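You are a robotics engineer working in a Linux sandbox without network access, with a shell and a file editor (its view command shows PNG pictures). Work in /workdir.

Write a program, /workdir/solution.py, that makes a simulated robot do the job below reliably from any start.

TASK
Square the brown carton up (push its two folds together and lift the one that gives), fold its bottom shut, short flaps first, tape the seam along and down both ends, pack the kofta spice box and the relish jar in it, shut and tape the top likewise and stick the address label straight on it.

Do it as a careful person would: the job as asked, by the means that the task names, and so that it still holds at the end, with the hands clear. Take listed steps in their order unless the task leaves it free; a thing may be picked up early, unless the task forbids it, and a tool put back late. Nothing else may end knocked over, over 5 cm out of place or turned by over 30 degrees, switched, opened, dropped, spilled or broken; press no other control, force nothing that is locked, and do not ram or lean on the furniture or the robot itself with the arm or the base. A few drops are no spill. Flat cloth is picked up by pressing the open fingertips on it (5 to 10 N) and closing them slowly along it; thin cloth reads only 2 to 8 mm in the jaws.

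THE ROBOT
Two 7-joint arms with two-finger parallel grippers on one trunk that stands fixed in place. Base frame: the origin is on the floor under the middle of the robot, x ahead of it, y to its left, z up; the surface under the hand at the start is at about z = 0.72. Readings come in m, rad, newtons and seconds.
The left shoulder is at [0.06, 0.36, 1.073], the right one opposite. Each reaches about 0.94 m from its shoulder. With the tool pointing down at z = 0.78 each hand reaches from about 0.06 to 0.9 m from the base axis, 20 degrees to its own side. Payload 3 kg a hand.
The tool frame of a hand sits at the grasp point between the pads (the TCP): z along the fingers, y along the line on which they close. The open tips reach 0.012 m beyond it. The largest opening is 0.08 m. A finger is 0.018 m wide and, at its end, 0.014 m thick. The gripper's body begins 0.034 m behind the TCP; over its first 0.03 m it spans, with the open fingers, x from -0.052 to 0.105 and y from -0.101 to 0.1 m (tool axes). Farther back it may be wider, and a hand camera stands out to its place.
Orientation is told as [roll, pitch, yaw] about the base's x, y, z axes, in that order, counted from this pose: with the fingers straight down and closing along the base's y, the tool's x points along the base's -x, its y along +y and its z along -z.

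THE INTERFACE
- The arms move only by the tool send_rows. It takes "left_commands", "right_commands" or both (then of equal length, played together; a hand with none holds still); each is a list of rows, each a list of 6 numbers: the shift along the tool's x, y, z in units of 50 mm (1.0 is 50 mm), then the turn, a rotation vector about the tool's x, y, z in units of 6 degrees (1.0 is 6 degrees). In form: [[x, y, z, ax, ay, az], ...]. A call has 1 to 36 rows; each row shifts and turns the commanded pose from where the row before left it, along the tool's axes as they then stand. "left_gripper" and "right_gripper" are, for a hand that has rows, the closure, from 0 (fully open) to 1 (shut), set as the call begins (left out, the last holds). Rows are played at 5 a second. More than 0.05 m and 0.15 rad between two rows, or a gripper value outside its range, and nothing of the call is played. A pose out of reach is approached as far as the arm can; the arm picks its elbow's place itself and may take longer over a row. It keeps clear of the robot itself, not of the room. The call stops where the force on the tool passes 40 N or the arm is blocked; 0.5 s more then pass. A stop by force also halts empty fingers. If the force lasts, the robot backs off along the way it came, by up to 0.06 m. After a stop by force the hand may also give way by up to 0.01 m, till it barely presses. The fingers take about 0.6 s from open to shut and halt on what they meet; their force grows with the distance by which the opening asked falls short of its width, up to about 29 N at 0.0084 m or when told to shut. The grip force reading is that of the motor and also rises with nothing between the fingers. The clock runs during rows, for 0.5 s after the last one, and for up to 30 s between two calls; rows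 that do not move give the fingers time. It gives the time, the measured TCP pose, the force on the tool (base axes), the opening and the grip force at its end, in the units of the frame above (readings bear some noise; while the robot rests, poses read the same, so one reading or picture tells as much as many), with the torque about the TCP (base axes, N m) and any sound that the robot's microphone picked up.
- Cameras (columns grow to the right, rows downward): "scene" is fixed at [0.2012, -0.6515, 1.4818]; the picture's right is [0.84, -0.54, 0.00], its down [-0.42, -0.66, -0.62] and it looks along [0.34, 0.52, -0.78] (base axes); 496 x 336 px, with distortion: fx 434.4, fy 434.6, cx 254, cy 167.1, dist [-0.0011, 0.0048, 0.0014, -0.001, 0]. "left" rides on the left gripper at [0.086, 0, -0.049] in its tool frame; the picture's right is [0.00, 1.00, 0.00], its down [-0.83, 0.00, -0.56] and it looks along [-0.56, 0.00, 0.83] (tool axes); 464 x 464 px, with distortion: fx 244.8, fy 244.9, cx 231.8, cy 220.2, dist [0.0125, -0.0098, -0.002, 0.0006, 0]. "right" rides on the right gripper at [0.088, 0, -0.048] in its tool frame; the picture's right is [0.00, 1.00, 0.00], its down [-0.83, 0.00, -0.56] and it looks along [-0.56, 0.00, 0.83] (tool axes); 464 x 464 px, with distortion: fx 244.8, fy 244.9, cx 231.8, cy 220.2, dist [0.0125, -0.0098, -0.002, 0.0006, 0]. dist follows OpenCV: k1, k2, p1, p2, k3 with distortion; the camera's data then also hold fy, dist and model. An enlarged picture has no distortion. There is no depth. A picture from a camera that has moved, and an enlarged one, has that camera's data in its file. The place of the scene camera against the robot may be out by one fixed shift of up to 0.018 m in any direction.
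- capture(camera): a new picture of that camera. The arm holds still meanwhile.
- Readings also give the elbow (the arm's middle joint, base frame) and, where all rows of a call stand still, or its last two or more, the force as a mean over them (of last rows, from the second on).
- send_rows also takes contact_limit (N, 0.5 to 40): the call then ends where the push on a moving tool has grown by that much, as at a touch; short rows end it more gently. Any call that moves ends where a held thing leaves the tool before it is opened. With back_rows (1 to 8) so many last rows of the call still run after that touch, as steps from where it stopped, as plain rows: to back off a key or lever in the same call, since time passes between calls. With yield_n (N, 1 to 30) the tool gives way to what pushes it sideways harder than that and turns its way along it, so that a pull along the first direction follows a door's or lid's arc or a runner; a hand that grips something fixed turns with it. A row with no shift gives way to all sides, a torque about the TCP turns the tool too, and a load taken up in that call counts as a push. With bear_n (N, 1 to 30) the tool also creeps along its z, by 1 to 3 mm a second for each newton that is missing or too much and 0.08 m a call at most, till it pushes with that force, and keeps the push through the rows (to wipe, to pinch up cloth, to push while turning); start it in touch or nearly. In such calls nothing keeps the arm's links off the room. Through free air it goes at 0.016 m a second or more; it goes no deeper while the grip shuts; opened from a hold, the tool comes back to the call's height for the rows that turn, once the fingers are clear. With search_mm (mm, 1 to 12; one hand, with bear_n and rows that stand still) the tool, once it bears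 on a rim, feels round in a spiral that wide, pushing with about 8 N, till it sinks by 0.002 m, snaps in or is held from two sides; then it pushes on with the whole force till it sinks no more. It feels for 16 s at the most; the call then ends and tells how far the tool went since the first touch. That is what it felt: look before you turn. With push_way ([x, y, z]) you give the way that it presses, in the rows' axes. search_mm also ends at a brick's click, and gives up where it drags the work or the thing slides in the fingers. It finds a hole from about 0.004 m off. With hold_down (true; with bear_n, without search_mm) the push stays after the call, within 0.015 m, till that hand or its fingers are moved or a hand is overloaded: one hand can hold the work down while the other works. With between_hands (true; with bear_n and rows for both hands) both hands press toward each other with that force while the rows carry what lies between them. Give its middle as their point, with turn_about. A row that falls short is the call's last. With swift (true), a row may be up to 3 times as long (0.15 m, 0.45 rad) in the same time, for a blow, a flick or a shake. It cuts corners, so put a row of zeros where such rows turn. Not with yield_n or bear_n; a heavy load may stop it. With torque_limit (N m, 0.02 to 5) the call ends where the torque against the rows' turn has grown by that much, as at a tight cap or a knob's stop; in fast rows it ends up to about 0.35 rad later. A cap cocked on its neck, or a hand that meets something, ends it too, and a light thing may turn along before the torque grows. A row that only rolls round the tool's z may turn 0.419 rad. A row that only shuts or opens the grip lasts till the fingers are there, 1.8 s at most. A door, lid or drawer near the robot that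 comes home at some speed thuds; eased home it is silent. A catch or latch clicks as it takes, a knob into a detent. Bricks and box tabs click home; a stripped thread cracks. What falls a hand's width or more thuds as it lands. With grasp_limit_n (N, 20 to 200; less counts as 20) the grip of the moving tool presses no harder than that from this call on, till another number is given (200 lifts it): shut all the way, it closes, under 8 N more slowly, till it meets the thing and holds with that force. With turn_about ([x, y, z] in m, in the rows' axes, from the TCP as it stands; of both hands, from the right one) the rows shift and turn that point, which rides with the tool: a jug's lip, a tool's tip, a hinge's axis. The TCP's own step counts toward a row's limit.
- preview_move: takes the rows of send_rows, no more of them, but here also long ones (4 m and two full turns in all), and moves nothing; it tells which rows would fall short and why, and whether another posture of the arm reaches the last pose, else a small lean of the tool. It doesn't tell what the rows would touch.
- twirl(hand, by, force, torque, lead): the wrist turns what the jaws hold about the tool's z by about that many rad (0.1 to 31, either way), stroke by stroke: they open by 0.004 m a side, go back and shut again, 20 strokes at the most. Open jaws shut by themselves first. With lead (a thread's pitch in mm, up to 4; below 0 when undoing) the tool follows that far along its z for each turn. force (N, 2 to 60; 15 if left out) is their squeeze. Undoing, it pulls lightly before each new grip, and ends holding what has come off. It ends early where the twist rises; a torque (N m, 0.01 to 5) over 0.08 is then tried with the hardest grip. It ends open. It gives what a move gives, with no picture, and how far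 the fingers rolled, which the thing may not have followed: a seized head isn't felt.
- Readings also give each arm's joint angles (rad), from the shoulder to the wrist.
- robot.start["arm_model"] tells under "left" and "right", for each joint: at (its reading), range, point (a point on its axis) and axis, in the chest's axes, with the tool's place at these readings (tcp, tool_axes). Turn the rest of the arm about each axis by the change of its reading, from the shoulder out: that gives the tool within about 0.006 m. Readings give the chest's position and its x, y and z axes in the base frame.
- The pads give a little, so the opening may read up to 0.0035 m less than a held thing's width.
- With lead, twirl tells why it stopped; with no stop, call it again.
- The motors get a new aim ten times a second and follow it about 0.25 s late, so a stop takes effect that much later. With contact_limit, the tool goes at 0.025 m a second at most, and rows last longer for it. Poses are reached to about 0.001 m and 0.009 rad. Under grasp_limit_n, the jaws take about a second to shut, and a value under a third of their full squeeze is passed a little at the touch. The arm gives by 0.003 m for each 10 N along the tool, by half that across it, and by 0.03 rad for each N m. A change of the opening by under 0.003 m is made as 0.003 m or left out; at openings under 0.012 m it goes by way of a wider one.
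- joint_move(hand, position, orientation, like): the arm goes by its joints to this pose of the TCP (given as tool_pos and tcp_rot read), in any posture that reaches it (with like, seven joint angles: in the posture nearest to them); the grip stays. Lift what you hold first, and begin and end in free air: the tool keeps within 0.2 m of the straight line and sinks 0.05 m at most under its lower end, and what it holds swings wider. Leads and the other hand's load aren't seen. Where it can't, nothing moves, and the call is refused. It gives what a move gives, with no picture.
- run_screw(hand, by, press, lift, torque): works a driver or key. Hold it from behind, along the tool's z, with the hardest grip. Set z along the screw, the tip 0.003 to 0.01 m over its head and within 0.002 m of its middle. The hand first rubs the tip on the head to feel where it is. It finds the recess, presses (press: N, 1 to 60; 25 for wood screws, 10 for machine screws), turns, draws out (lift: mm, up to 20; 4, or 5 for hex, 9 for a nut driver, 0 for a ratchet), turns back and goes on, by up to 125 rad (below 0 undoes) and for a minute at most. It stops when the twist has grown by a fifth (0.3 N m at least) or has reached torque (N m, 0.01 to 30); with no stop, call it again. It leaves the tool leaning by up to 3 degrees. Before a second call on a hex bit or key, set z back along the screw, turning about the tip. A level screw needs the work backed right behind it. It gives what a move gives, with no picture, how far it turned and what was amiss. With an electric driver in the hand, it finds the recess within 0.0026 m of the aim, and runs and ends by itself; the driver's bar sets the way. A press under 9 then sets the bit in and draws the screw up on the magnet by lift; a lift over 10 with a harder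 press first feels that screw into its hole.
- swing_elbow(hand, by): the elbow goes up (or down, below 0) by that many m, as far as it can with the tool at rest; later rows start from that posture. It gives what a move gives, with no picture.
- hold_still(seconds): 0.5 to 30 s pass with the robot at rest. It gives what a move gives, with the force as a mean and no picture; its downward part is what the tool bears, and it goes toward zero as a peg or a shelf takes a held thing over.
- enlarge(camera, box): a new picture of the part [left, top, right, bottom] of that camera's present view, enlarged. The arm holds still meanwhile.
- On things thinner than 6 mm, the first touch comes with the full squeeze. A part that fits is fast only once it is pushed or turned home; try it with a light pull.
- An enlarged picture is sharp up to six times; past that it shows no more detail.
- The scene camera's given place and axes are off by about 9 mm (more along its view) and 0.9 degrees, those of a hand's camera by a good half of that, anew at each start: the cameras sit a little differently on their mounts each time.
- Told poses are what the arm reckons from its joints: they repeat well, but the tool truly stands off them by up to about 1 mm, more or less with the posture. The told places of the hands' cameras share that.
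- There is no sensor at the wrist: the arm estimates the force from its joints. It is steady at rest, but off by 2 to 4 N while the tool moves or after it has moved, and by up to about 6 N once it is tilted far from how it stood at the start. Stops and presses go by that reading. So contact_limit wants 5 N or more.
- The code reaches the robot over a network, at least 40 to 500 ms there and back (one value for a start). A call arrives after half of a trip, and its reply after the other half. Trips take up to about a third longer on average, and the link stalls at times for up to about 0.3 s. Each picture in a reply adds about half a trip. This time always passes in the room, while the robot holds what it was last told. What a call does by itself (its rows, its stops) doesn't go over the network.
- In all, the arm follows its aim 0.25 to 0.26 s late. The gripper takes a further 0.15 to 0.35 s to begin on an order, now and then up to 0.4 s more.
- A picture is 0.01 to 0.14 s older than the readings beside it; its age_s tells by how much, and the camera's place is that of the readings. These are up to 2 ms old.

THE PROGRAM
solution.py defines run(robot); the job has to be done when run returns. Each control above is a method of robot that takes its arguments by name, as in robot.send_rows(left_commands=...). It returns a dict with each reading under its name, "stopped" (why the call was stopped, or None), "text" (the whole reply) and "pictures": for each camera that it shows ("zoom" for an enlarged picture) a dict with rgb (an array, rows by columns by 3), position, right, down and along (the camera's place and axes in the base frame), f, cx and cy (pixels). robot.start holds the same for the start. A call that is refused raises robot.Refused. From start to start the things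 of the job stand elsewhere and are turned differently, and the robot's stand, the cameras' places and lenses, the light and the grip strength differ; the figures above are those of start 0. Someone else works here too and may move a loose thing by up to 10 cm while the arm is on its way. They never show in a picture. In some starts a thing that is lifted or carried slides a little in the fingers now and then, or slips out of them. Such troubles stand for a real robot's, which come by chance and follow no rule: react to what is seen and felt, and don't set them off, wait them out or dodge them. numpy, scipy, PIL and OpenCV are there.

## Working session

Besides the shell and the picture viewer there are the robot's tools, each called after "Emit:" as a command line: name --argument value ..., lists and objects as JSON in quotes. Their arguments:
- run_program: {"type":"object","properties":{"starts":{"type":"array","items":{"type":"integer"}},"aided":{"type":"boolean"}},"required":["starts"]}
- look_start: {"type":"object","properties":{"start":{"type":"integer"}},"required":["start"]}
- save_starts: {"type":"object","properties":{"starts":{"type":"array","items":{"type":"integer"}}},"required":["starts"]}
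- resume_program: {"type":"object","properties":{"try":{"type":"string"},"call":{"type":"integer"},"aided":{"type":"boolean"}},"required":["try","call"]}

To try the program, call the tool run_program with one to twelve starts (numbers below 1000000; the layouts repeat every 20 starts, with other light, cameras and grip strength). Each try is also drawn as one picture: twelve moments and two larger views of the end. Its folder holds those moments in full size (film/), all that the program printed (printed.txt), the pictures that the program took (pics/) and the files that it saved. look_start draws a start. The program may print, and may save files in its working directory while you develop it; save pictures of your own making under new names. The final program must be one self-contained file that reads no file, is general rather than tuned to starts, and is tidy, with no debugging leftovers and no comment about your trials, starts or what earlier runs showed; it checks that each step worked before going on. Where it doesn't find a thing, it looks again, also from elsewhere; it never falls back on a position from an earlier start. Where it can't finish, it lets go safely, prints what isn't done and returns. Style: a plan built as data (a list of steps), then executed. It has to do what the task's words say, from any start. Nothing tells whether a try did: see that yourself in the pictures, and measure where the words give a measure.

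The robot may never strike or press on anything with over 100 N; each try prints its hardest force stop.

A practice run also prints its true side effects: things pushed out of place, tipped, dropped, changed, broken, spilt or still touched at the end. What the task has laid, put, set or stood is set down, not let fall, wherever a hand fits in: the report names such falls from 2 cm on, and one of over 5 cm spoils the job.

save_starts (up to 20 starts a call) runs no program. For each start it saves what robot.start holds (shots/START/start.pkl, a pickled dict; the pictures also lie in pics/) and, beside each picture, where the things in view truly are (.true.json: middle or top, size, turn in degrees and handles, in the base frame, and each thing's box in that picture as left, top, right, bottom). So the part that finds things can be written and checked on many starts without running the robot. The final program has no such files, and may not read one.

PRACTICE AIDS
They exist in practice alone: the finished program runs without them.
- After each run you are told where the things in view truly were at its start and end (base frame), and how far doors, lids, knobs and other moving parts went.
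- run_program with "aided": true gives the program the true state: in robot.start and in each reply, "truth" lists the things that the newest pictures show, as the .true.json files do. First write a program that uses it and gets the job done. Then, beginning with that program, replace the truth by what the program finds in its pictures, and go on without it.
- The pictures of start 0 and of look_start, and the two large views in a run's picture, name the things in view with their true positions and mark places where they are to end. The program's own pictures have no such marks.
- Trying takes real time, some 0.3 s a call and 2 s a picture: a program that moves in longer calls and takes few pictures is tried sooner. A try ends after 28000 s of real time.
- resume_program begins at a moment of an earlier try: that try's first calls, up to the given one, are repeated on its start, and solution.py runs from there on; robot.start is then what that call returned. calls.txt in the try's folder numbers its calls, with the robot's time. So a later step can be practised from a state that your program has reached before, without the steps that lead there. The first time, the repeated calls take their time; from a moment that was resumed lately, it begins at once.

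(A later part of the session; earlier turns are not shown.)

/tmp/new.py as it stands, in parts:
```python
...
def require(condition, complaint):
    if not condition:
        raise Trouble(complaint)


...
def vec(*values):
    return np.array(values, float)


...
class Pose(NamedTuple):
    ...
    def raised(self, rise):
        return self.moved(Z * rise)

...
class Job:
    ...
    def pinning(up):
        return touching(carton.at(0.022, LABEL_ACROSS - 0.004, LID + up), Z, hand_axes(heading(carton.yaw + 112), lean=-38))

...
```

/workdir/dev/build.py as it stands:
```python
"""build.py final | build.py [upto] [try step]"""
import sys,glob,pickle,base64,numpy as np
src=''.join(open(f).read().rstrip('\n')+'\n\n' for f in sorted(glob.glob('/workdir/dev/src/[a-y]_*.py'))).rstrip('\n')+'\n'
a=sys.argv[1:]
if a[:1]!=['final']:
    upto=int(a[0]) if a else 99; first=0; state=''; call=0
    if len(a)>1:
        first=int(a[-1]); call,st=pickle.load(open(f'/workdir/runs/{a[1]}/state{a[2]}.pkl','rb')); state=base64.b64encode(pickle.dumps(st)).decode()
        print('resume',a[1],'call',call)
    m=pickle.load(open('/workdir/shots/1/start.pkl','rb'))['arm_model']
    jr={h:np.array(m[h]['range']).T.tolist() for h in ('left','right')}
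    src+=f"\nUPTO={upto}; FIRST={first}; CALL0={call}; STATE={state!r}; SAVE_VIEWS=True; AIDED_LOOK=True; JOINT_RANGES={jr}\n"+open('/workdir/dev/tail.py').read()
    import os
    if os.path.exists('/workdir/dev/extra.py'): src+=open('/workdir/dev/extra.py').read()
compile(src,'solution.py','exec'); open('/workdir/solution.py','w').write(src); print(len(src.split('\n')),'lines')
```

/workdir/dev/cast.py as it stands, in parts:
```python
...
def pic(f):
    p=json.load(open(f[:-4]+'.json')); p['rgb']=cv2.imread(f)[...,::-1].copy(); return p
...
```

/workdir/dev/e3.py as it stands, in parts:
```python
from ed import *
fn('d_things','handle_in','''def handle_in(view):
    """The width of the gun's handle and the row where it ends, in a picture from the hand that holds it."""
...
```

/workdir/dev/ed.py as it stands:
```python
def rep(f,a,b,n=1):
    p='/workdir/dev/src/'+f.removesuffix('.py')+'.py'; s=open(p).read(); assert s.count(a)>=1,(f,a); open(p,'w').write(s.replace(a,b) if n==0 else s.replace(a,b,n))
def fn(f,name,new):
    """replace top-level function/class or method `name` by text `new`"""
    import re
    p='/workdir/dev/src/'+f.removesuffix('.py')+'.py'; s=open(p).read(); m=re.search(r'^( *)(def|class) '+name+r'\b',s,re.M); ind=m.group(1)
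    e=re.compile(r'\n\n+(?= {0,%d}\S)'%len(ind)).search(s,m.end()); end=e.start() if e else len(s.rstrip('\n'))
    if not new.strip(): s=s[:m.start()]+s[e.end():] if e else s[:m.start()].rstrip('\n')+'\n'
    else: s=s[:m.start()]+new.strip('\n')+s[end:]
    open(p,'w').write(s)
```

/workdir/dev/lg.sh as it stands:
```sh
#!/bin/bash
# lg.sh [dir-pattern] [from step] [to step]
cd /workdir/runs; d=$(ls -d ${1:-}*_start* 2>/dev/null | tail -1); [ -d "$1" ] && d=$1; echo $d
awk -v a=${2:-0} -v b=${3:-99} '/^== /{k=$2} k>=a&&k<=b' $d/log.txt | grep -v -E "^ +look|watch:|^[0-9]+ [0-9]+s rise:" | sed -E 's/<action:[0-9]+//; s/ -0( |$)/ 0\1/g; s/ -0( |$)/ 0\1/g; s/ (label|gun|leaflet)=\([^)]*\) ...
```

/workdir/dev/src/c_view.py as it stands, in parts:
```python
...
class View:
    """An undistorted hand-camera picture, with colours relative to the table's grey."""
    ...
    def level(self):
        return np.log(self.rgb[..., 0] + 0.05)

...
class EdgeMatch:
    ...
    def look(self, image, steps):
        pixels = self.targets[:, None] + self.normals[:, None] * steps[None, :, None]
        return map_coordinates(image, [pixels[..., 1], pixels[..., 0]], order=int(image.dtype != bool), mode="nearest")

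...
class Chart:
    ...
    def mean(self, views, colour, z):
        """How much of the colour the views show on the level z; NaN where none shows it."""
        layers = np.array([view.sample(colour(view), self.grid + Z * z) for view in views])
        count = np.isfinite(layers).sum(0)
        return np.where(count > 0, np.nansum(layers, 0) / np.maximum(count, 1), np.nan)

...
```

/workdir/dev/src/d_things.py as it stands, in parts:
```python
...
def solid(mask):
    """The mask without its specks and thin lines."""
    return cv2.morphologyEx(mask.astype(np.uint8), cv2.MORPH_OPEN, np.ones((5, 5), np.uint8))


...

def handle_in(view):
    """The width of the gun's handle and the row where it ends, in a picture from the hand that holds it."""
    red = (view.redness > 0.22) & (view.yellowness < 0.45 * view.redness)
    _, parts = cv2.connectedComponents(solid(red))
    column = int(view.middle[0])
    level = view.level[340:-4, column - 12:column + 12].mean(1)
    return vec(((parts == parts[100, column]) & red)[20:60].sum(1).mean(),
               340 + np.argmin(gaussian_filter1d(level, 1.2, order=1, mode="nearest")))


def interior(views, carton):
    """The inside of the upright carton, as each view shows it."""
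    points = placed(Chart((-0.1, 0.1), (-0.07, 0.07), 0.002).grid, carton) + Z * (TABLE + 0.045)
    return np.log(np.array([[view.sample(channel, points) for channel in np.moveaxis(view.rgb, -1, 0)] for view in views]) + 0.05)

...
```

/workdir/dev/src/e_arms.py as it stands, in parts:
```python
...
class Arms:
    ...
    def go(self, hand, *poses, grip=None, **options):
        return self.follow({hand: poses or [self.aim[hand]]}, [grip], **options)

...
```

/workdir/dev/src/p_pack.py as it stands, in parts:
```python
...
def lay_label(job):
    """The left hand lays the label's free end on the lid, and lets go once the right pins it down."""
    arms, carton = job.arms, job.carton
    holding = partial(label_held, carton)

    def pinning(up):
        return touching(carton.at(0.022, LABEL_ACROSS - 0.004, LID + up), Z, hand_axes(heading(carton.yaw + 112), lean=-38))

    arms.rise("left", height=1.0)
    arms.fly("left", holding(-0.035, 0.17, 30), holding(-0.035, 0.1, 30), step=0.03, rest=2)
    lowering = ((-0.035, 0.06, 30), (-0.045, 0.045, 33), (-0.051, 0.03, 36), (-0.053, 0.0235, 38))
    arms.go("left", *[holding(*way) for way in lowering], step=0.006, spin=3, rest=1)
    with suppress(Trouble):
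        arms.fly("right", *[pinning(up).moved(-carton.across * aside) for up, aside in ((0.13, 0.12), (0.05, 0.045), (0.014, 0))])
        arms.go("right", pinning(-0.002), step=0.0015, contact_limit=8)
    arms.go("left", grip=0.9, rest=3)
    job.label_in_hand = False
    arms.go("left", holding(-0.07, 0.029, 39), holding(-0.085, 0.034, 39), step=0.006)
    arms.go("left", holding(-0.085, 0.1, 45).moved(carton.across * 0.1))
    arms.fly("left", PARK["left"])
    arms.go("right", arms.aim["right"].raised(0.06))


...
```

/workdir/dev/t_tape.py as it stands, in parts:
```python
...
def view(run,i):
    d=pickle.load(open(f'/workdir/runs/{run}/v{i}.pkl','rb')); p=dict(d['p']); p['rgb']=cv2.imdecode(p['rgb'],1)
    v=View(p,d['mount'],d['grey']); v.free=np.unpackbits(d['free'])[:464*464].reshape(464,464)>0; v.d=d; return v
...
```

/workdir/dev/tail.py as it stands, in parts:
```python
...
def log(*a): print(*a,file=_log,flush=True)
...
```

View /tmp/m.png

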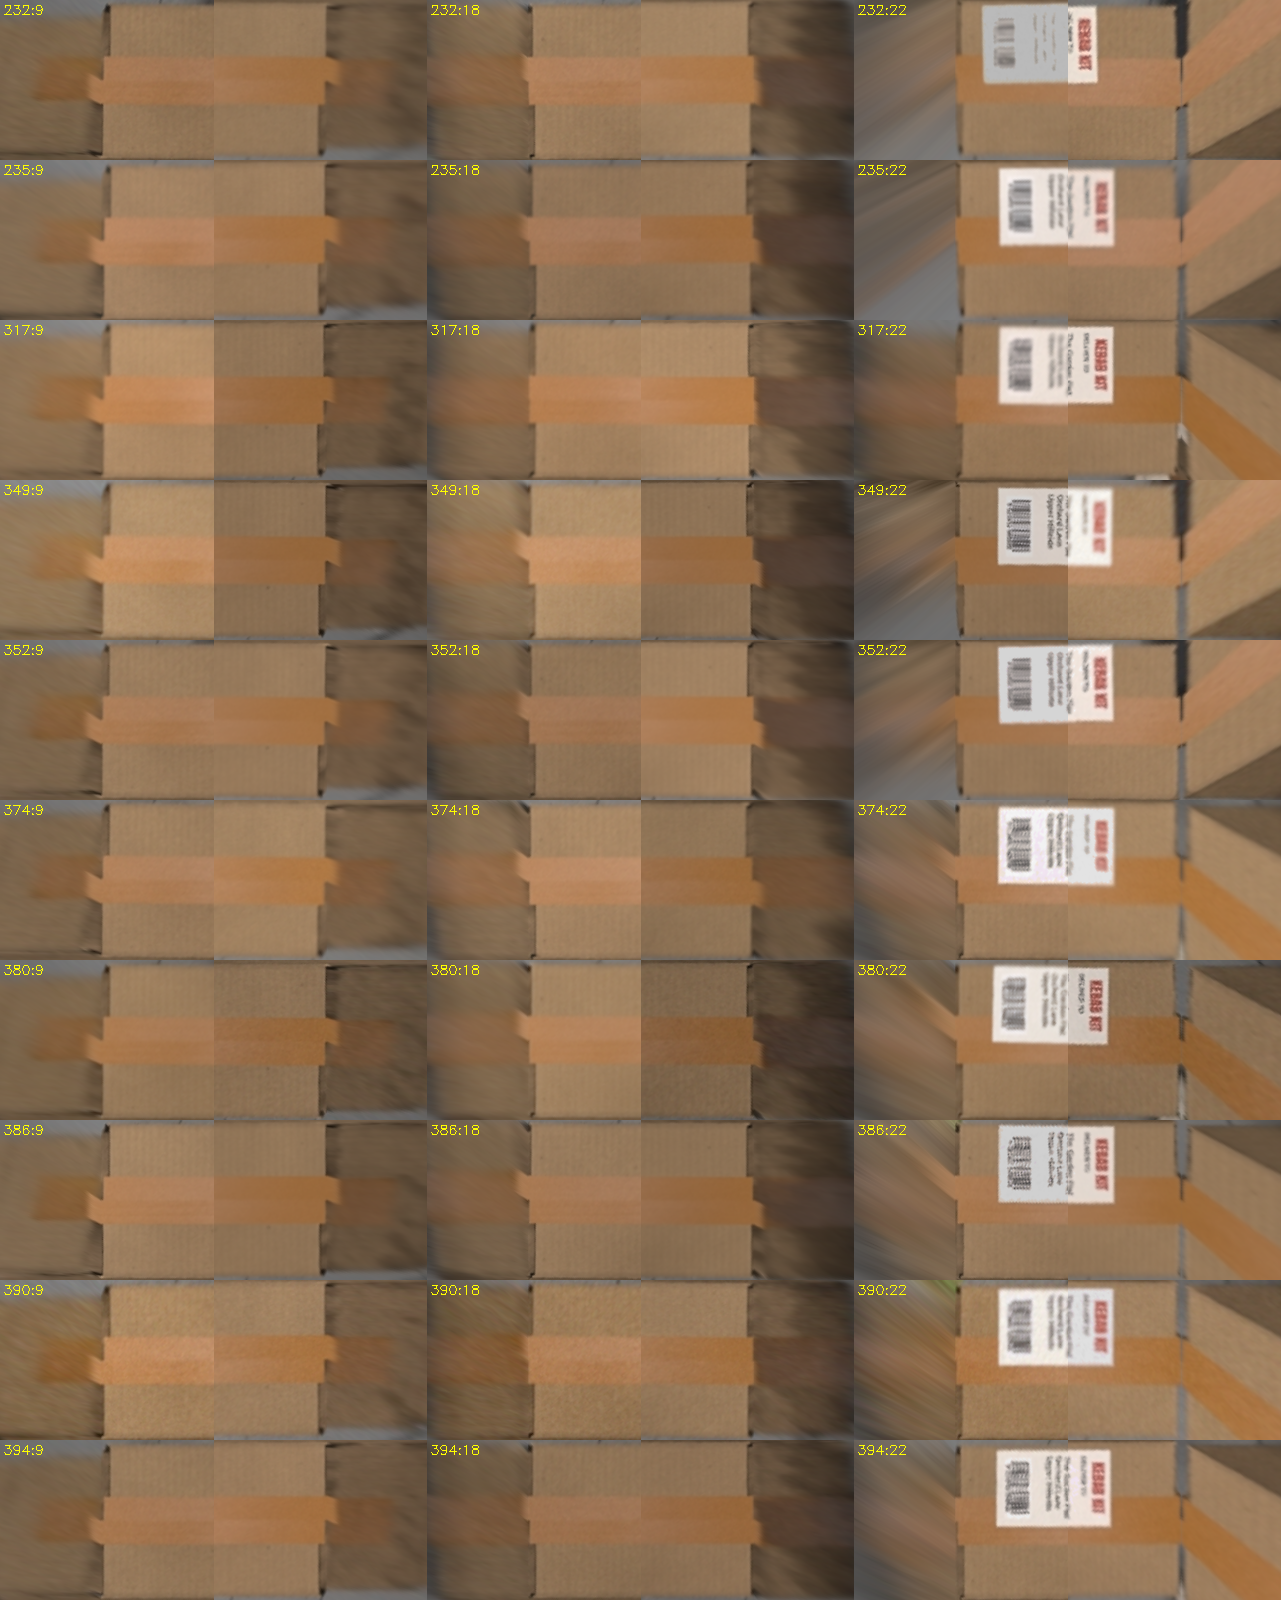

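```bash
cd /workdir/dev; W=210 ./lg.sh 117_start232 20 21 | head -40; echo; W=210 ./lg.sh 117_start235 13 13 | grep -i -v "^ *go\|fly" | head -20; echo; grep -n -i "handle\|slid" /workdir/runs/117_start386/printed.txt | cut -c1-200 | head -30; sed -n '/^def tape_seam/,/^def /p;/^def check_gun/,/^def /p' src/m_close.py; grep -n -B8 -A6 "has slid" src/*.py | cut -c1-170
```

```text
117_start232
== 20 peel the label off (call 352)
353 887s peel_label:1836 |L 642 -15 989 F 0 1 -1 w36.1 e3 |R 450 -520 1081 F 0 0 1 w0.0 e9 | = 
355 891s peel_label:1839 |L 658 -6 802 F 0 2 0 w36.1 e-2 | = 
   fit confirm:1224<peel_label:1840 [ 0.7404  0.0259 21.7112] 0.64
357 893s peel_label:1841 |L 696 9 802 F 0 0 0 w36.1 e-2 | = 
358 896s peel_label:1842 |L 696 8 814 F -4 5 18 w1.4 e-3 | =  *label 742 25 806 y-68 t0
359 900s peel_label:1845 |L 648 -10 922 F 0 1 -1 w0.4 e-0 | =  *label 680 2 882 y-68 t51
   share 0.01
   cpu 0s  carton=(0.572,-0.193,14)[1,0,-0] jar=(0.462,0.271,0)[-107,462] box=(0.643,0.149,-0)[89,265,76] sh 91 fl 86 89 89 90 | c 552 -119 772 y14 t90 w89 t 90 90 90 90
== 21 lay the label on the lid (call 361)
363 906s lay_label:1860 |L 521 -170 929 F 1 2 2 w0.4 e2 | =  *label 559 -161 895 y-75 t43
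364 910s lay_label:1862 |L 504 -174 854 F 0 2 1 w0.4 e4 | =  *label 552 -163 841 y-76 t13
365 915s lay_label:1864 |R 586 -160 852 F 0 3 1 w0.0 e-1 | = 
366 918s lay_label:1865 |R 586 -159 841 F -4 1 -1 w0.0 e-2 | =  STOP stopped in row 11 (right hand): the force on the tool changed by as much as was asked; the
367 920s lay_label:1866 |L 504 -174 854 F 0 1 0 w8.7 e4 | = 
368 922s lay_label:1868 |L 473 -181 865 F 2 2 -2 w8.7 e5 | c 552 -119 773 y14 t90 w89 t 90 90 90 90  *label 535 -165 825 y-75 t0
369 923s lay_label:1869 |L 450 -84 930 F 0 1 -1 w8.7 e3 | = 
370 926s lay_label:1870 |L 401 252 1078 F -1 -2 -2 w8.7 e16 | c 552 -119 772 y14 t90 w89 t 90 90 90 90 
371 927s lay_label:1871 |R 586 -160 900 F -1 2 0 w0.0 e-1 | c 552 -119 773 y14 t90 w89 t 90 90 90 90 
   cpu 0s  carton=(0.572,-0.193,14)[1,0,-0] jar=(0.462,0.271,0)[-107,462] box=(0.643,0.149,-0)[89,265,76] sh 91 fl 86 89 89 90 | c 552 -119 773 y14 t90 w89 t 90 90 90 90

117_start235
== 13 pack the relish jar (call 224)
225 512s pack:1790 |L 299 679 1102 F -1 0 0 w79.7 e32 tw-0.8 | = 
226 517s take:1374<pack:1791 |R 580 212 911 F 3 2 1 w71.9 e12 | = 
   fit confirm:1224<take:1376 [0.5828 0.2095 0.    ] 1.00
228 518s take:1378<pack:1791 |R 582 210 830 F 2 1 0 w71.9 e13 | =  *jar 634 217 752 y-12 t0
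   drift right -0.7 0.8 -1.5 0.18
   fit confirm:1224<take:1376 [0.5828 0.2095 0.    ] 0.00
!! TROUBLE Trouble('the jar is not where it was') 1228
232 524s park:1178<take_stock:1989 |L 399 249 1082 F 1 2 -1 w79.7 e8 |R 450 -520 1082 F 1 1 -1 w71.9 e11 | = 
233 525s take_posture:843<untwist:1185 |L 400 250 1080 F 0 -1 -1 w79.7 e-0 | = 
234 527s take_posture:843<untwist:1185 |R 450 -520 1080 F 2 1 0 w71.9 e-0 | = 
   cpu 4s  carton=(0.563,-0.148,14)[1,-2,0] jar=(0.660,0.219,0)[2,-2] box=(0.703,0.211,45)[338,129,-60] sh 92 fl -50 0 -51 1 | c 540 -73 772 y14 t90 w88 t 0 0 -50 -50
== 13 pack the relish jar (call 238)
239 537s pack:1790 |L 299 680 1100 F -1 0 1 w79.7 e22 | = 
240 542s take:1374<pack:1791 |R 659 219 913 F 2 1 0 w71.9 e32 | = 
   fit confirm:1224<take:1376 [0.6598 0.2193 0.    ] 1.00
242 543s take:1378<pack:1791 |R 659 219 833 F 2 0 0 w71.9 e32 | = 
   fit confirm:1224<take:1376 [0.66 0.22 0.  ] 1.00
244 546s take:1378<pack:1791 |R 660 220 773 F 1 3 0 w71.9 e35 | = 

1:Trouble on trying to tape the top: the gun has slid in the fingers
2:Trouble on trying to tape the top: the gun has slid in the fingers
def tape_seam(job):
    """Runs the gun up the far end, along the seam and down the near end, cuts the tape and lays the gun back."""
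    arms, carton = job.arms, job.carton
    aside = Pose(carton.at(0, 0.26, job.rim + 0.17), hand_axes(carton.across))
    wall, top = END + ROLLER_RADIUS, CARD / 2 + ROLLER_RADIUS

    def roll(*ways, **options):
        arms.go("right", *[gun_on(carton, job.rim, *way) for way in ways], **options)

    arms.fly_both([astride_seam(carton, job.rim, -0.09).moved(Z * 0.17 + carton.across * 0.06), PARK["right"]], grips=(0, None))
    grasp = take(job, "gun", "right", moving_grasps)
    job.gun_home = job.gun_home or job.rightward(job.places["gun"], -job.gun_aside)
    job.gun_aside = way_to_give(job) if job.rim == RIM_INVERTED else 0.0
    resting = job.rightward(job.gun_home, job.gun_aside)
    job.held = ("gun", "right", moving_grasps("gun", resting)[0])
    handle = handle_in(job.look("right"))
    above = gun_on(carton, job.rim, wall + 0.015, 0.04, 84)
    beside = above.moved(-(carton.across + carton.along) * 0.16)
    arms.go("right", grasp.raised(0.003), *skimming(grasp, beside), step=0.035, spin=6)
    hold_seam(job, -0.09)
    for pose in (beside, above):
        arms.go("right", pose, step=0.035, rest=1)
        require((np.abs(handle_in(job.look("right")) - handle) < (45, 7)).all(), "the gun has slid in the fingers")
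    arms.lift_elbow("right", 0.1)

    roll((wall + 0.012, -0.06, 84), step=0.02)
    roll((wall - 0.009, -0.06, 84), (wall - 0.011, -0.04, 78), (wall - 0.013, -0.02, 74), (wall - 0.014, -0.005, 74),
         step=0.004, rest=1)
    roll((wall + 0.004, 0, 76), (wall, 0.021, 82), (0.102, 0.021, 85), step=0.005)
    roll((0.102, top - 0.002, 85), (0.082, top - 0.003, 85), step=0.003, rest=1)
    arms.go("left", arms.aim["left"].raised(0.08))
    arms.fly("left", aside)
    roll((0.078, top - 0.004, 60), (0.07, top - 0.005, 50), step=0.005, spin=4)
    roll((0, top - 0.005, 50), (-0.085, top - 0.005, 42), step=0.008)
    hold_seam(job, 0.05)
    roll((-0.11, top - 0.004, 40), (-0.124, top - 0.003, 40), (-0.132, 0.003, 40), (-0.132, -0.008, 40), step=0.004)
    roll((0.006 - wall, -0.006, 38), (0.011 - wall, -0.03, 35), (0.016 - wall, -0.058, 33), step=0.005)
    arms.heard = ""
    roll((0.008 - wall, -0.058, 46), (0.001 - wall, -0.058, 57), spin=3, rest=2)
    roll((-wall - 0.02, -0.058, 50), step=0.015)
    if "snap" not in arms.heard:
        roll((-wall - 0.02, 0.05, 50), step=0.015)
    arms.go("left", arms.aim["left"].raised(0.12), step=0.03)
    lay_gun_back(job)
    job.note("gun", resting)
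    job.gun_home = None
    views = job.watch(carton.at(z=job.rim), (carton.yaw + 28, carton.yaw - 140))
    job.measure_standing(SHUT, views=views)
    require(tape_shows(views, job.carton, job.rim), "the tape doesn't lie as it should")
    job.seen_done.add(job.rim)


def splay_long_flaps(job):
src/m_close.py-76-    job.held = ("gun", "right", moving_grasps("gun", resting)[0])
src/m_close.py-77-    handle = handle_in(job.look("right"))
src/m_close.py-78-    above = gun_on(carton, job.rim, wall + 0.015, 0.04, 84)
src/m_close.py-79-    beside = above.moved(-(carton.across + carton.along) * 0.16)
src/m_close.py-80-    arms.go("right", grasp.raised(0.003), *skimming(grasp, beside), step=0.035, spin=6)
src/m_close.py-81-    hold_seam(job, -0.09)
src/m_close.py-82-    for pose in (beside, above):
src/m_close.py-83-        arms.go("right", pose, step=0.035, rest=1)
src/m_close.py:84:        require((np.abs(handle_in(job.look("right")) - handle) < (45, 7)).all(), "the gun has slid in the fingers")
src/m_close.py-85-    arms.lift_elbow("right", 0.1)
src/m_close.py-86-
src/m_close.py-87-    roll((wall + 0.012, -0.06, 84), step=0.02)
src/m_close.py-88-    roll((wall - 0.009, -0.06, 84), (wall - 0.011, -0.04, 78), (wall - 0.013, -0.02, 74), (wall - 0.014, -0.005, 74),
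src/m_close.py-89-         step=0.004, rest=1)
src/m_close.py-90-    roll((wall + 0.004, 0, 76), (wall, 0.021, 82), (0.102, 0.021, 85), step=0.005)
```

```bash
cd /workdir/dev; W=210 ./lg.sh 117_start352 20 21 | head -14; echo; W=230 ./lg.sh 117_start386 18 18 | grep -i "gun\|==\|!!" | cut -c1-230| head -40
```

```text
117_start352
== 20 peel the label off (call 346)
347 802s peel_label:1836 |L 640 -18 989 F -1 1 1 w36.3 e5 |R 450 -520 1081 F 0 1 -1 w0.0 e12 | = 
349 806s peel_label:1839 |L 656 -11 803 F 0 2 2 w36.3 e1 | = 
   fit confirm:1224<peel_label:1840 [ 0.7374  0.0227 21.8737] 0.78
351 808s peel_label:1841 |L 693 4 803 F 0 -1 1 w36.3 e1 | = 
352 810s peel_label:1842 |L 694 3 816 F -4 1 24 w0.8 e0 | =  *label 742 26 806 y-67 t0
353 814s peel_label:1845 |L 647 -15 922 F 0 1 0 w0.3 e2 | =  *label 681 2 880 y-67 t51
   share 0.00
   cpu 0s  carton=(0.579,-0.195,13)[-2,-1,-0] jar=(0.459,0.270,0)[-119,472] box=(0.640,0.148,-0)[77,274,77] sh 92 fl 85 89 84 90 | c 562 -119 772 y13 t90 w88 t 90 90 90 90
== 21 lay the label on the lid (call 355)
357 818s park:1178 |L 401 249 1079 F 2 0 0 w0.3 e11 |R 451 -520 1080 F -3 1 0 w0.0 e12 | =  *label 398 251 1022 y-45 t90
358 820s take_posture:843<untwist:1185 |L 400 250 1080 F 0 -1 0 w0.3 e0 | = 
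359 821s take_posture:843<untwist:1185 |R 450 -520 1080 F -4 2 1 w0.0 e-0 | = 

== 18 tape the top (call 286)
   handle 352 456 grip 32.1 gun in hand -35.4 17.4 -2.7 tilt 0
   handle 353 442 grip 32.3 gun in hand -34.1 17.1 -1.9 tilt 90
!! TROUBLE Trouble('the gun has slid in the fingers') 50
302 818s lay_gun_back:1670<put_back:1955 |R 533 -581 838 F 1 -2 -4 w22.0 e-8 | = 
303 819s set_down:1403<lay_gun_back:1671 |R 532 -582 781 F 0 0 -2 w22.0 e-10 | = 
304 823s set_down:1405<lay_gun_back:1671 |R 532 -582 747 F -1 -1 0 w22.0 e-10 | c 527 -90 772 y19 t90 w88 t 90 89 84 82  STOP stopped in row 13 (right hand): the force on the tool changed by as much as was asked; the
== 18 tape the top (call 316)
   handle 354 457 grip 31.4 gun in hand -35.0 17.4 -1.6 tilt 0
   handle 352 444 grip 32.3 gun in hand -33.9 17.4 -0.7 tilt 90
!! TROUBLE Trouble('the gun has slid in the fingers') 50
332 892s lay_gun_back:1670<put_back:1955 |R 533 -582 840 F 0 1 -2 w22.0 e-0 | = 
333 894s set_down:1403<lay_gun_back:1671 |R 534 -582 782 F 0 0 -3 w22.0 e-0 | = 
334 898s set_down:1405<lay_gun_back:1671 |R 533 -583 748 F 0 0 -2 w22.0 e-0 | c 527 -90 772 y19 t90 w88 t 90 89 84 82  STOP stopped in row 13 (right hand): the force on the tool changed by as much as was asked; the
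== 18 tape the top (call 346)
   handle 355 453 grip 31.7 gun in hand -32.7 16.6 -2.3 tilt 0
   handle 355 448 grip 32.3 gun in hand -31.5 17.7 -1.5 tilt 90
   handle 355 449 grip 31.6 gun in hand -30.9 17.3 -1.3 tilt 90
382 1034s lay_gun_back:1670<tape_seam:1717 |R 537 -582 748 F -2 -1 -1 w22.0 e-4 | = 
383 1036s set_down:1405<lay_gun_back:1671 |R 536 -582 747 F -1 -1 -2 w22.0 e-4 | =  STOP stopped in row 2 (right hand): the force on the tool changed by as much as was asked; the 
```

```bash
cd /workdir/dev; for r in /workdir/runs/117_start*; do n=$(basename $r); echo $n $(W=230 ./lg.sh $n 0 22 | grep "handle" | awk '{printf "%s/%s(%s) ", $2,$3,$9}'); done; ls /workdir/runs/117_start386/pics | grep "right.png" | tr '\n' ' ' | cut -c1-1500
```

```text
117_start232 246/441(-31.7) 245/441(-32.2) 245/441(-31.9) 248/443(-31.0) 249/443(-31.9) 249/443(-31.0)
117_start235 223/425(-30.3) 222/425(-31.6) 222/424(-31.7) 225/428(-32.7) 224/429(-32.5) 224/429(-33.2)
117_start317 163/396(-33.5) 161/396(-34.3) 161/396(-34.2) 160/397(-35.8) 158/397(-35.8) 158/397(-35.3)
117_start349 192/406(-35.7) 191/406(-36.8) 191/406(-36.7) 182/400(-35.5) 181/400(-36.7) 181/400(-35.2)
117_start352 168/406(-38.5) 167/407(-38.7) 167/406(-39.0) 173/409(-37.5) 173/409(-37.2) 172/409(-37.8)
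117_start374 161/396(-35.5) 159/396(-36.1) 160/396(-36.8) 157/392(-34.6) 156/393(-35.2) 158/393(-35.4)
117_start380 186/401(-33.8) 184/401(-33.6) 184/401(-33.1) 181/400(-34.9) 180/401(-34.4) 180/401(-34.2)
117_start386 357/456(-33.7) 357/457(-32.8) 356/458(-32.2) 352/456(-35.4) 353/442(-34.1) 354/457(-35.0) 352/444(-33.9) 355/453(-32.7) 355/448(-31.5) 355/449(-30.9)
117_start390 270/448(-29.9) 272/448(-30.2) 271/448(-29.3) 272/449(-31.1) 272/449(-31.1) 271/449(-30.1)
117_start394 155/391(-32.7) 153/391(-33.3) 153/391(-32.4) 156/393(-34.3) 155/394(-33.4) 155/394(-33.5)
000_right.png 003_right.png 006_right.png 009_right.png 012_right.png 049_right.png 058_right.png 064_right.png 081_right.png 100_right.png 109_right.png 119_right.png 132_right.png 155_right.png 163_right.png 165_right.png 169_right.png 175_right.png 178_right.png 206_right.png 226_right.png 235_right.png 239_right.png 241_right.png 255_right.png 259_right.png 261_right.png 275_right.png 285_right.png 295_right.png 303_right.png 322_right.png 326_right.png 328_right.png 331_right.png 337_right.png 350_right.png 352_right.png 356_right.png 358_right.png 361_right.png 367_right.png 380_right.png 382_right.png 386_right.png 388_right.png 391_right.png 397_right.png 400_right.png 426_right.png 501_right.png 
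```

```bash
cd /workdir/runs; python - <<'E'
import cv2,numpy as np
a=[cv2.imread(f'117_start386/pics/{n}_right.png') for n in ('169','328','331','388')]
cv2.imwrite('/tmp/m.png',cv2.resize(np.hstack(a),None,fx=.75,fy=.75,interpolation=cv2.INTER_AREA))
E
cd /workdir/dev; for r in /workdir/runs/{9,10}[0-9]_start*; do n=$(basename $r); W=230 ./lg.sh $n 0 22 2>/dev/null | grep -m1 "handle" | awk '{printf "%s/%s ", $2,$3}'; done
```

```text
180/404 245/433 184/401 169/397 249/434 157/391 148/388 178/411 157/389 181/410 214/412 225/429 165/393 245/438 211/411 176/389 219/425 171/398 149/389 169/392 226/422 217/427 176/401 214/411 226/417 
```

View /tmp/m.png

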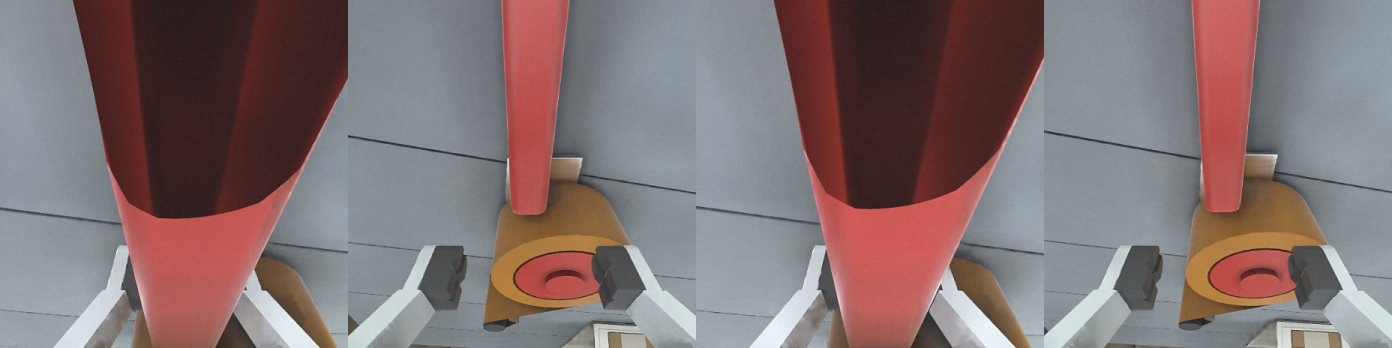

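```bash
cd /workdir/dev; cat > /tmp/h.py <<'E'
exec(open('leaf.py').read())
out=[]
for d in sorted(glob.glob('/workdir/runs/11[017]_start*')):
    if not os.path.exists(d+'/pics/003_right.png'): continue
    g=View(pic(d+'/pics/003_right.png'),np.zeros(6)).grey; row=[]
    for f in sorted(glob.glob(d+'/pics/*_right.png')):
        im=cv2.imread(f)[...,::-1]/g; c=im[60:330,222:242].mean((0,1))
        if np.log(c[0]/c[1])<.45 or np.log(c[1]/c[2])>.25: continue
        v=View(pic(f),np.zeros(6),g); col=int(v.middle[0]); level=v.level[340:-4,col-12:col+12].mean(1); fall=gaussian_filter1d(level,1.2,order=1,mode='nearest')
        w=handle_in(v)
        if w[0]>120: row.append((int(w[1]),round(float(-fall.min()),3)))
    if row: print(d[-3:],row[0][0],min(r[1] for r in row),max(r[1] for r in row),len(row),end=' | ')
E
python /tmp/h.py
```

```text
220 424 0.075 0.135 6 | 221 411 0.048 0.076 6 | 222 388 0.103 0.17 6 | 223 416 0.084 0.136 6 | 224 421 0.02 0.06 6 | 225 427 0.055 0.103 6 | 226 401 0.062 0.135 6 | 227 388 0.057 0.16 6 | 228 417 0.033 0.127 6 | 229 440 0.055 0.106 6 | 230 409 0.082 0.137 6 | 231 432 0.094 0.126 8 | 233 396 0.117 0.149 6 | 234 418 0.063 0.123 6 | 236 404 0.038 0.135 6 | 237 424 0.068 0.112 6 | 238 393 0.045 0.1 6 | 239 440 0.076 0.105 7 | 232 441 0.071 0.133 6 | 235 425 0.051 0.107 6 | 317 396 0.07 0.12 6 | 349 406 0.03 0.084 6 | 352 406 0.055 0.162 6 | 374 396 0.082 0.113 6 | 380 401 0.06 0.157 6 | 386 456 0.007 0.018 10 | 390 448 0.084 0.138 6 | 394 391 0.057 0.112 6 | 
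```

```bash
cd /workdir/dev; grep -n -A8 "handle_in" build.py dbg*.py *.txt 2>/dev/null | grep -v "^final_" | head -30; cat > /tmp/e.py <<'E'
from ed import *
fn('d_things','handle_in','''def handle_in(view):
    """The width of the gun's handle, the row where it ends and how plainly, in a picture from the hand that holds it."""
    red = (view.redness > 0.22) & (view.yellowness < 0.45 * view.redness)
    _, parts = cv2.connectedComponents(solid(red))
    column = int(view.middle[0])
    fall = -gaussian_filter1d(view.level[340:-4, column - 12:column + 12].mean(1), 1.2, order=1, mode="nearest")
    return vec(((parts == parts[100, column]) & red)[20:60].sum(1).mean(), 340 + fall.argmax(), fall.max())


def has_slid(before, after):
    """Whether the handle lies otherwise in the fingers; its end may be out of view."""
    width, row, _ = np.abs(after - before)
    return width > 45 or (row > 7 and max(before[2], after[2]) > 0.027)
''')
rep('m_close','''require((np.abs(handle_in(job.look("right")) - handle) < (45, 7)).all(), "the gun''','''require(not has_slid(handle, handle_in(job.look("right"))), "the gun''')
E
export PYTHONPATH=.:$PYTHONPATH; python /tmp/e.py; grep -n -A22 "^def handle_in" src/d_things.py; grep -n "handle_in" *.py
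```

```text
--
--
--
222:def handle_in(view):
223-    """The width of the gun's handle, the row where it ends and how plainly, in a picture from the hand that holds it."""
224-    red = (view.redness > 0.22) & (view.yellowness < 0.45 * view.redness)
225-    _, parts = cv2.connectedComponents(solid(red))
226-    column = int(view.middle[0])
227-    fall = -gaussian_filter1d(view.level[340:-4, column - 12:column + 12].mean(1), 1.2, order=1, mode="nearest")
228-    return vec(((parts == parts[100, column]) & red)[20:60].sum(1).mean(), 340 + fall.argmax(), fall.max())
229-
230-
231-def has_slid(before, after):
232-    """Whether the handle lies otherwise in the fingers; its end may be out of view."""
233-    width, row, _ = np.abs(after - before)
234-    return width > 45 or (row > 7 and max(before[2], after[2]) > 0.027)
235-
236-
237-def interior(views, carton):
238-    """The inside of the upright carton, as each view shows it."""
239-    points = placed(Chart((-0.1, 0.1), (-0.07, 0.07), 0.002).grid, carton) + Z * (TABLE + 0.045)
240-    return np.log(np.array([[view.sample(channel, points) for channel in np.moveaxis(view.rgb, -1, 0)] for view in views]) + 0.05)
241-
242-
243-def changed_area(before, after):
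244-    change = np.abs(np.nan_to_num(after - before)).max(1) > 0.33
dry.py:65:import lib; lib.handle_in=lambda v: vec(0,0); lib.fit_outline=lambda v,o,g,*a:(vec(*g),1); lib.tape_shows=lambda *a:True; lib.interior=lambda *a:0; lib.changed_area=lambda *a:1
e1.py:77:    handle = handle_in(job.look("right"))
e1.py:81:    handle = handle_in(job.look("right"))
e1.py:85:    require((np.abs(handle_in(job.look("right")) - handle) < (25, 10)).all(), "the gun has slid in the fingers")
e1.py:88:        require((np.abs(handle_in(job.look("right")) - handle) < (25, 10)).all(), "the gun has slid in the fingers")
e3.py:2:fn('d_things','handle_in','''def handle_in(view):
t_h2.py:6:    print(run,' '.join(('|' if l.endswith('tilt 0') else '')+'%d,%d'%tuple(handle_in(view(run,i))) for i,l in I))
tail.py:127:_grip0=handle_in
tail.py:128:def handle_in(view):
```

```bash
cd /workdir/dev; for r in /workdir/runs/{109,117}_start* /workdir/runs/10[5678]_start*; do n=$(basename $r); echo $n $(W=230 ./lg.sh $n 21 21 2>/dev/null | grep -B1 "STOP" | grep "|R" | sed 's/.*|R//; s/w0.*STOP stopped in/ /; s/(right.*//; s/w0.*/->/' | tr '\n' ' '); done; sed -n '/    def go/,/    def fly/p' src/e_arms.py
```

```text
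109_start100 528 -163 853 F 2 2 2 -> 528 -162 840 F 1 1 3 row 11
109_start102 517 -124 853 F -1 1 4 -> 518 -124 841 F -2 2 5 row 11
109_start104 544 -192 853 F 2 0 -1 -> 544 -191 840 F 0 0 0 row 11
109_start105 547 -97 854 F 0 0 -1 -> 547 -97 841 F -1 -1 0 row 11
109_start111 520 -128 853 F 2 -2 0 -> 520 -128 840 F 0 0 1 row 11
109_start118 558 -129 852 F 1 1 0 -> 558 -130 840 F -1 1 0 row 11
109_start211 518 -129 850 F -1 1 1 -> 517 -130 840 F -1 2 2 row 11
109_start51 517 -127 852 F -2 0 0 -> 517 -128 841 F -2 1 1 row 11
117_start232 586 -160 852 F 0 3 1 -> 586 -159 841 F -4 1 -1 row 11
117_start235
117_start317 509 -108 853 F 0 -1 1 -> 509 -108 840 F 0 -1 2 row 11
117_start349 581 -116 853 F 1 0 0 -> 581 -116 840 F 1 0 2 row 11
117_start352
117_start374 544 -129 854 F 2 -3 2 -> 544 -129 841 F 1 -4 2 row 11
117_start380
117_start386
117_start390 564 -124 851 F 0 0 2 -> 565 -124 840 F 0 1 1 row 11
117_start394 538 -127 853 F -1 0 0 -> 539 -127 841 F -2 2 1 row 11
105_start207 544 -197 852 F 1 0 -2 -> 545 -197 841 F 0 -1 -1 row 11
105_start208 536 -157 852 F 1 0 -2 -> 537 -157 841 F 1 1 0 row 11
105_start211 518 -128 851 F 1 1 1 -> 519 -128 840 F 0 2 2 row 11
105_start217
105_start31 520 -124 852 F 3 1 -2 -> 520 -124 841 F 0 0 2 row 9
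106_start211
107_start211
108_start211
    def go(self, hand, *poses, grip=None, **options):
        return self.follow({hand: poses or [self.aim[hand]]}, [grip], **options)

    def go_both(self, *pairs, grips=(None, None), **options):
        """Each pair is a pose for the left hand and one for the right; None keeps a hand where it is."""
        paths = {hand: [self.aim[hand]] for hand in HANDS}
        for pair in pairs:
            for hand, pose in zip(HANDS, pair):
                paths[hand].append(paths[hand][-1] if pose is None else pose)
        return self.follow({hand: path[1:] for hand, path in paths.items()}, grips, **options)

    def fly(self, hand, pose, *then, **options):
```

```bash
cd /workdir/dev; cat > /tmp/e.py <<'E'
from ed import *
rep('p_pack','''        arms.go("right", pinning(-0.002), step=0.0015, contact_limit=8)
''','''        arms.go("right", pinning(-0.002), step=0.0015, contact_limit=8)
        arms.go("right", arms.aim["right"].raised(-0.003), step=0.0015, rest=1)
''')
E
export PYTHONPATH=.:$PYTHONPATH; python /tmp/e.py; sed -i 's/lib.handle_in=lambda v: vec(0,0)/lib.handle_in=lambda v: vec(0,0,0)/' dry.py; sed -n 120,140p tail.py; ls /workdir/runs/117_start232 | head -50; sed -n '/    def follow/,/    def go/p' src/e_arms.py
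```

```text
    Job.__init__=_init
    PLAN=[s_._replace(done=lambda job,d=s_.done: _st['job'] is None or d(job)) if k_<FIRST else s_ for k_,s_ in enumerate(PLAN)]; FULL=PLAN
_run0=run; _print=print
def run(robot):
    globals()['print']=lambda *a,**k: _print(*a,**k) if k else _print(' '.join(map(str,a))[:110])
    try: _run0(Proxy(robot))
    except Exception as e: _print('CRASH',repr(e)[:150]); log(traceback.format_exc())
_grip0=handle_in
def handle_in(view):
    job=_st['job']
    if TRUTH: job.arms.robot.capture(camera='scene')
    g=TRUTH.get('red tape gun'); P=job.arms.pose('right'); r=_grip0(view)
    log('   handle',_r(r),'grip',job.arms.reply['right_finger_force'],*(('gun in hand',_r(P.R.T@(vec(*g['centre'])-P.p),1000,'.1f'),'tilt',g.get('tilt')) if g else ()))
    return r
_share0=View.share
def _share(*a):
    r=_share0(*a); log(f'   share {r:.2f}'); return r
View.share=_share
_tape0=tape_shows
def tape_shows(*a):
    r=_tape0(*a); log('   tape_shows',r); return r
calls.txt
film
film.png
log.txt
pics
printed.txt
solution.py
state0.pkl
state1.pkl
state10.pkl
state11.pkl
state12.pkl
state13.pkl
state14.pkl
state15.pkl
state16.pkl
state17.pkl
state18.pkl
state19.pkl
state2.pkl
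state20.pkl
state21.pkl
state22.pkl
state3.pkl
state4.pkl
state5.pkl
state6.pkl
state7.pkl
state8.pkl
state9.pkl
truth0.pkl
truth1.pkl
truth10.pkl
truth11.pkl
truth12.pkl
truth13.pkl
truth14.pkl
truth15.pkl
truth16.pkl
truth17.pkl
truth18.pkl
truth19.pkl
truth2.pkl
truth20.pkl
truth21.pkl
truth22.pkl
truth3.pkl
truth4.pkl
truth5.pkl
truth6.pkl
    def follow(self, paths, grips, step=0.048, spin=8.4, rest=0, **options):
        """Plays the hands' paths together. True if a touch that was asked for ended them."""
        rows = {hand: np.array(own + [np.zeros(6)] * rest) for hand, own in self.rows_for(paths, step, spin).items()}
        options.update({hand + "_gripper": grip for hand, grip in zip(paths, grips) if grip is not None})
        for first in range(0, max(map(len, rows.values())), 36):
            commands = {hand + "_commands": own[first:first + 36].tolist() for hand, own in rows.items()}
            self.order("send_rows", **commands, **options)
            lines = self.reply["text"].splitlines()
            self.heard += " ".join(line for line in lines if line.startswith("heard"))
            fault = self.reply["stopped"] or next((line for line in lines if "out of reach" in line), None)
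            if fault:
                self.aim.update({hand: self.pose(hand) for hand in paths})
                if "as much as was asked" in fault:
                    return True
                raise Trouble(fault)
        return False

    def go(self, hand, *poses, grip=None, **options):
```

```bash
cd /workdir/dev; python build.py 99 /workdir/runs/117_start232 21 || cat build.py; sed -n 105,122p tail.py
```

```text
"""build.py final | build.py [upto] [try step]"""
import sys,glob,pickle,base64,numpy as np
src=''.join(open(f).read().rstrip('\n')+'\n\n' for f in sorted(glob.glob('/workdir/dev/src/[a-y]_*.py'))).rstrip('\n')+'\n'
a=sys.argv[1:]
if a[:1]!=['final']:
    upto=int(a[0]) if a else 99; first=0; state=''; call=0
    if len(a)>1:
        first=int(a[-1]); call,st=pickle.load(open(f'/workdir/runs/{a[1]}/state{a[2]}.pkl','rb')); state=base64.b64encode(pickle.dumps(st)).decode()
        print('resume',a[1],'call',call)
    m=pickle.load(open('/workdir/shots/1/start.pkl','rb'))['arm_model']
    jr={h:np.array(m[h]['range']).T.tolist() for h in ('left','right')}
    src+=f"\nUPTO={upto}; FIRST={first}; CALL0={call}; STATE={state!r}; SAVE_VIEWS=True; AIDED_LOOK=True; JOINT_RANGES={jr}\n"+open('/workdir/dev/tail.py').read()
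    import os
    if os.path.exists('/workdir/dev/extra.py'): src+=open('/workdir/dev/extra.py').read()
compile(src,'solution.py','exec'); open('/workdir/solution.py','w').write(src); print(len(src.split('\n')),'lines')
    def action(job):
        try: return step.action(job)
        except Exception as e:
            log('!! TROUBLE',repr(e)[:200],traceback.extract_tb(e.__traceback__)[-1].lineno)
            if not isinstance(e,Trouble): log(traceback.format_exc())
            raise
    try: _perform0(job,step._replace(action=action))
    finally:
        if AIDED_LOOK and TRUTH: job.arms.robot.capture(camera='scene')
        log(f'   cpu {time.process_time()-t0:.0f}s',errs(job),f'sh {job.shear:.0f} fl',_r(job.flaps),'|',tcarton(True)); pickle.dump(TRUTH,open(f'truth{k}.pkl','wb'))
perform=_perform; FULL=list(PLAN)
if STATE:
    _init0=Job.__init__
    def _init(job,robot):
        _init0(job,robot); st=_rich(pickle.loads(base64.b64decode(STATE))); job.arms.aim=st.pop('aim'); job.__dict__.update(st)
    Job.__init__=_init
    PLAN=[s_._replace(done=lambda job,d=s_.done: _st['job'] is None or d(job)) if k_<FIRST else s_ for k_,s_ in enumerate(PLAN)]; FULL=PLAN
_run0=run; _print=printTraceback (most recent call last):
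  File "/workdir/dev/build.py", line 8, in <module>
    first=int(a[-1]); call,st=pickle.load(open(f'/workdir/runs/{a[1]}/state{a[2]}.pkl','rb')); state=base64.b64encode(pickle.dumps(st)).decode()
                                          ~~~~^^^^^^^^^^^^^^^^^^^^^^^^^^^^^^^^^^^^^^^^^^^^^^
FileNotFoundError: [Errno 2] No such file or directory: '/workdir/runs//workdir/runs/117_start232/state21.pkl'
```

```bash
cd /workdir/dev; python build.py 99 117_start232 21
```

```text
resume 117_start232 call 361
2177 lines
```

Emit:
resume_program --try "117_start232" --call 361 --aided true

```text
start 232: the program ran to its end; ended at 1012 s after 63 calls; force stops 0; side effects: none; picture: runs/118_start232/film.png
truly, at the start (base frame, m): brown carton middle [0.551, -0.242, 0.722], turned -95.0 degrees; kofta spice box middle [0.523, 0.051, 0.74], turned -19.0 degrees; brown carton inside top [0.506, -0.238, 0.798], turned -95.0 degrees; relish jar middle [0.74, -0.098, 0.752], turned -22.0 degrees; address label middle [0.738, 0.025, 0.795], turned -68.0 degrees; label feeder middle [0.763, 0.034, 0.757], turned -68.0 degrees; brown carton back bottom flap middle [0.45, -0.384, 0.731], turned to 0.0 degrees (shut 90.0, open 0.0); brown carton back wall middle [0.538, -0.391, 0.731], turned to 178.0 degrees (shut 90.0, open 0.0); brown carton right bottom flap middle [0.451, -0.419, 0.724], turned to -0.0 degrees (shut 90.0, open 0.0); brown carton front bottom flap middle [0.462, -0.234, 0.722], turned to 0.0 degrees (shut 90.0, open 0.0); brown carton left bottom flap middle [0.469, -0.199, 0.728], turned to 0.0 degrees (shut 90.0, open 0.0); brown carton left wall middle [0.553, -0.207, 0.728], turned to 2.0 degrees (shut 90.0, open 0.0);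 brown carton back top flap middle [0.627, -0.398, 0.731], turned to 0.0 degrees (shut 90.0, open 0.0); brown carton front top flap middle [0.639, -0.249, 0.722], turned to 0.0 degrees (shut 90.0, open 0.0); brown carton left top flap middle [0.638, -0.214, 0.728], turned to 0.0 degrees (shut 90.0, open 0.0)
truly, at the end (base frame, m): brown carton middle [0.552, -0.119, 0.773], turned 14.0 degrees; address label middle [0.548, -0.164, 0.825], turned -76.0 degrees; brown carton front top flap middle [0.561, -0.156, 0.823], turned to 90.1 degrees (shut 90.0, open 0.0); brown carton back top flap middle [0.582, -0.231, 0.823], turned to 90.0 degrees (shut 90.0, open 0.0); brown carton left top flap middle [0.5, -0.211, 0.819], turned to 89.8 degrees (shut 90.0, open 0.0); brown carton back wall middle [0.591, -0.268, 0.772], turned to 90.8 degrees (shut 90.0, open 0.0); brown carton left wall middle [0.463, -0.221, 0.772], turned to 89.2 degrees (shut 90.0, open 0.0); brown carton right top flap middle [0.643, -0.176, 0.819], turned to 89.8 degrees (shut 90.0, open 0.0); brown carton right wall middle [0.68, -0.166, 0.772], turned to 89.2 degrees (shut 90.0, open 0.0); label feeder middle [0.763, 0.034, 0.757], turned -68.0 degrees
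truly, parts that move: brown carton back bottom flap turns from 90 (shut) to 0 (open) degrees: 0 at the start, -13.3 to 90.5 on the way, 89.9 at the end; brown carton back wall turns from 90 (shut) to 0 (open) degrees: 178 at the start, 45 to 178 on the way, 90.8 at the end; brown carton right bottom flap turns from 90 (shut) to 0 (open) degrees: -0 at the start, -0 to 113.4 on the way, 89.7 at the end; brown carton front bottom flap turns from 90 (shut) to 0 (open) degrees: 0 at the start, -2.3 to 90.2 on the way, 89.9 at the end; brown carton left bottom flap turns from 90 (shut) to 0 (open) degrees: 0 at the start, 0 to 115.2 on the way, 89.7 at the end; brown carton left wall turns from 90 (shut) to 0 (open) degrees: 2 at the start, 2 to 135 on the way, 89.2 at the end; brown carton back top flap turns from 90 (shut) to 0 (open) degrees: 0 at the start, -99.4 to 90.6 on the way, 90 at the end; brown carton front top flap turns from 90 (shut) to 0 (open) degrees: 0 at the start, -98.8 to 90.3 on the way, 90.1 at the end
The carton is packed, taped and labelled.
```

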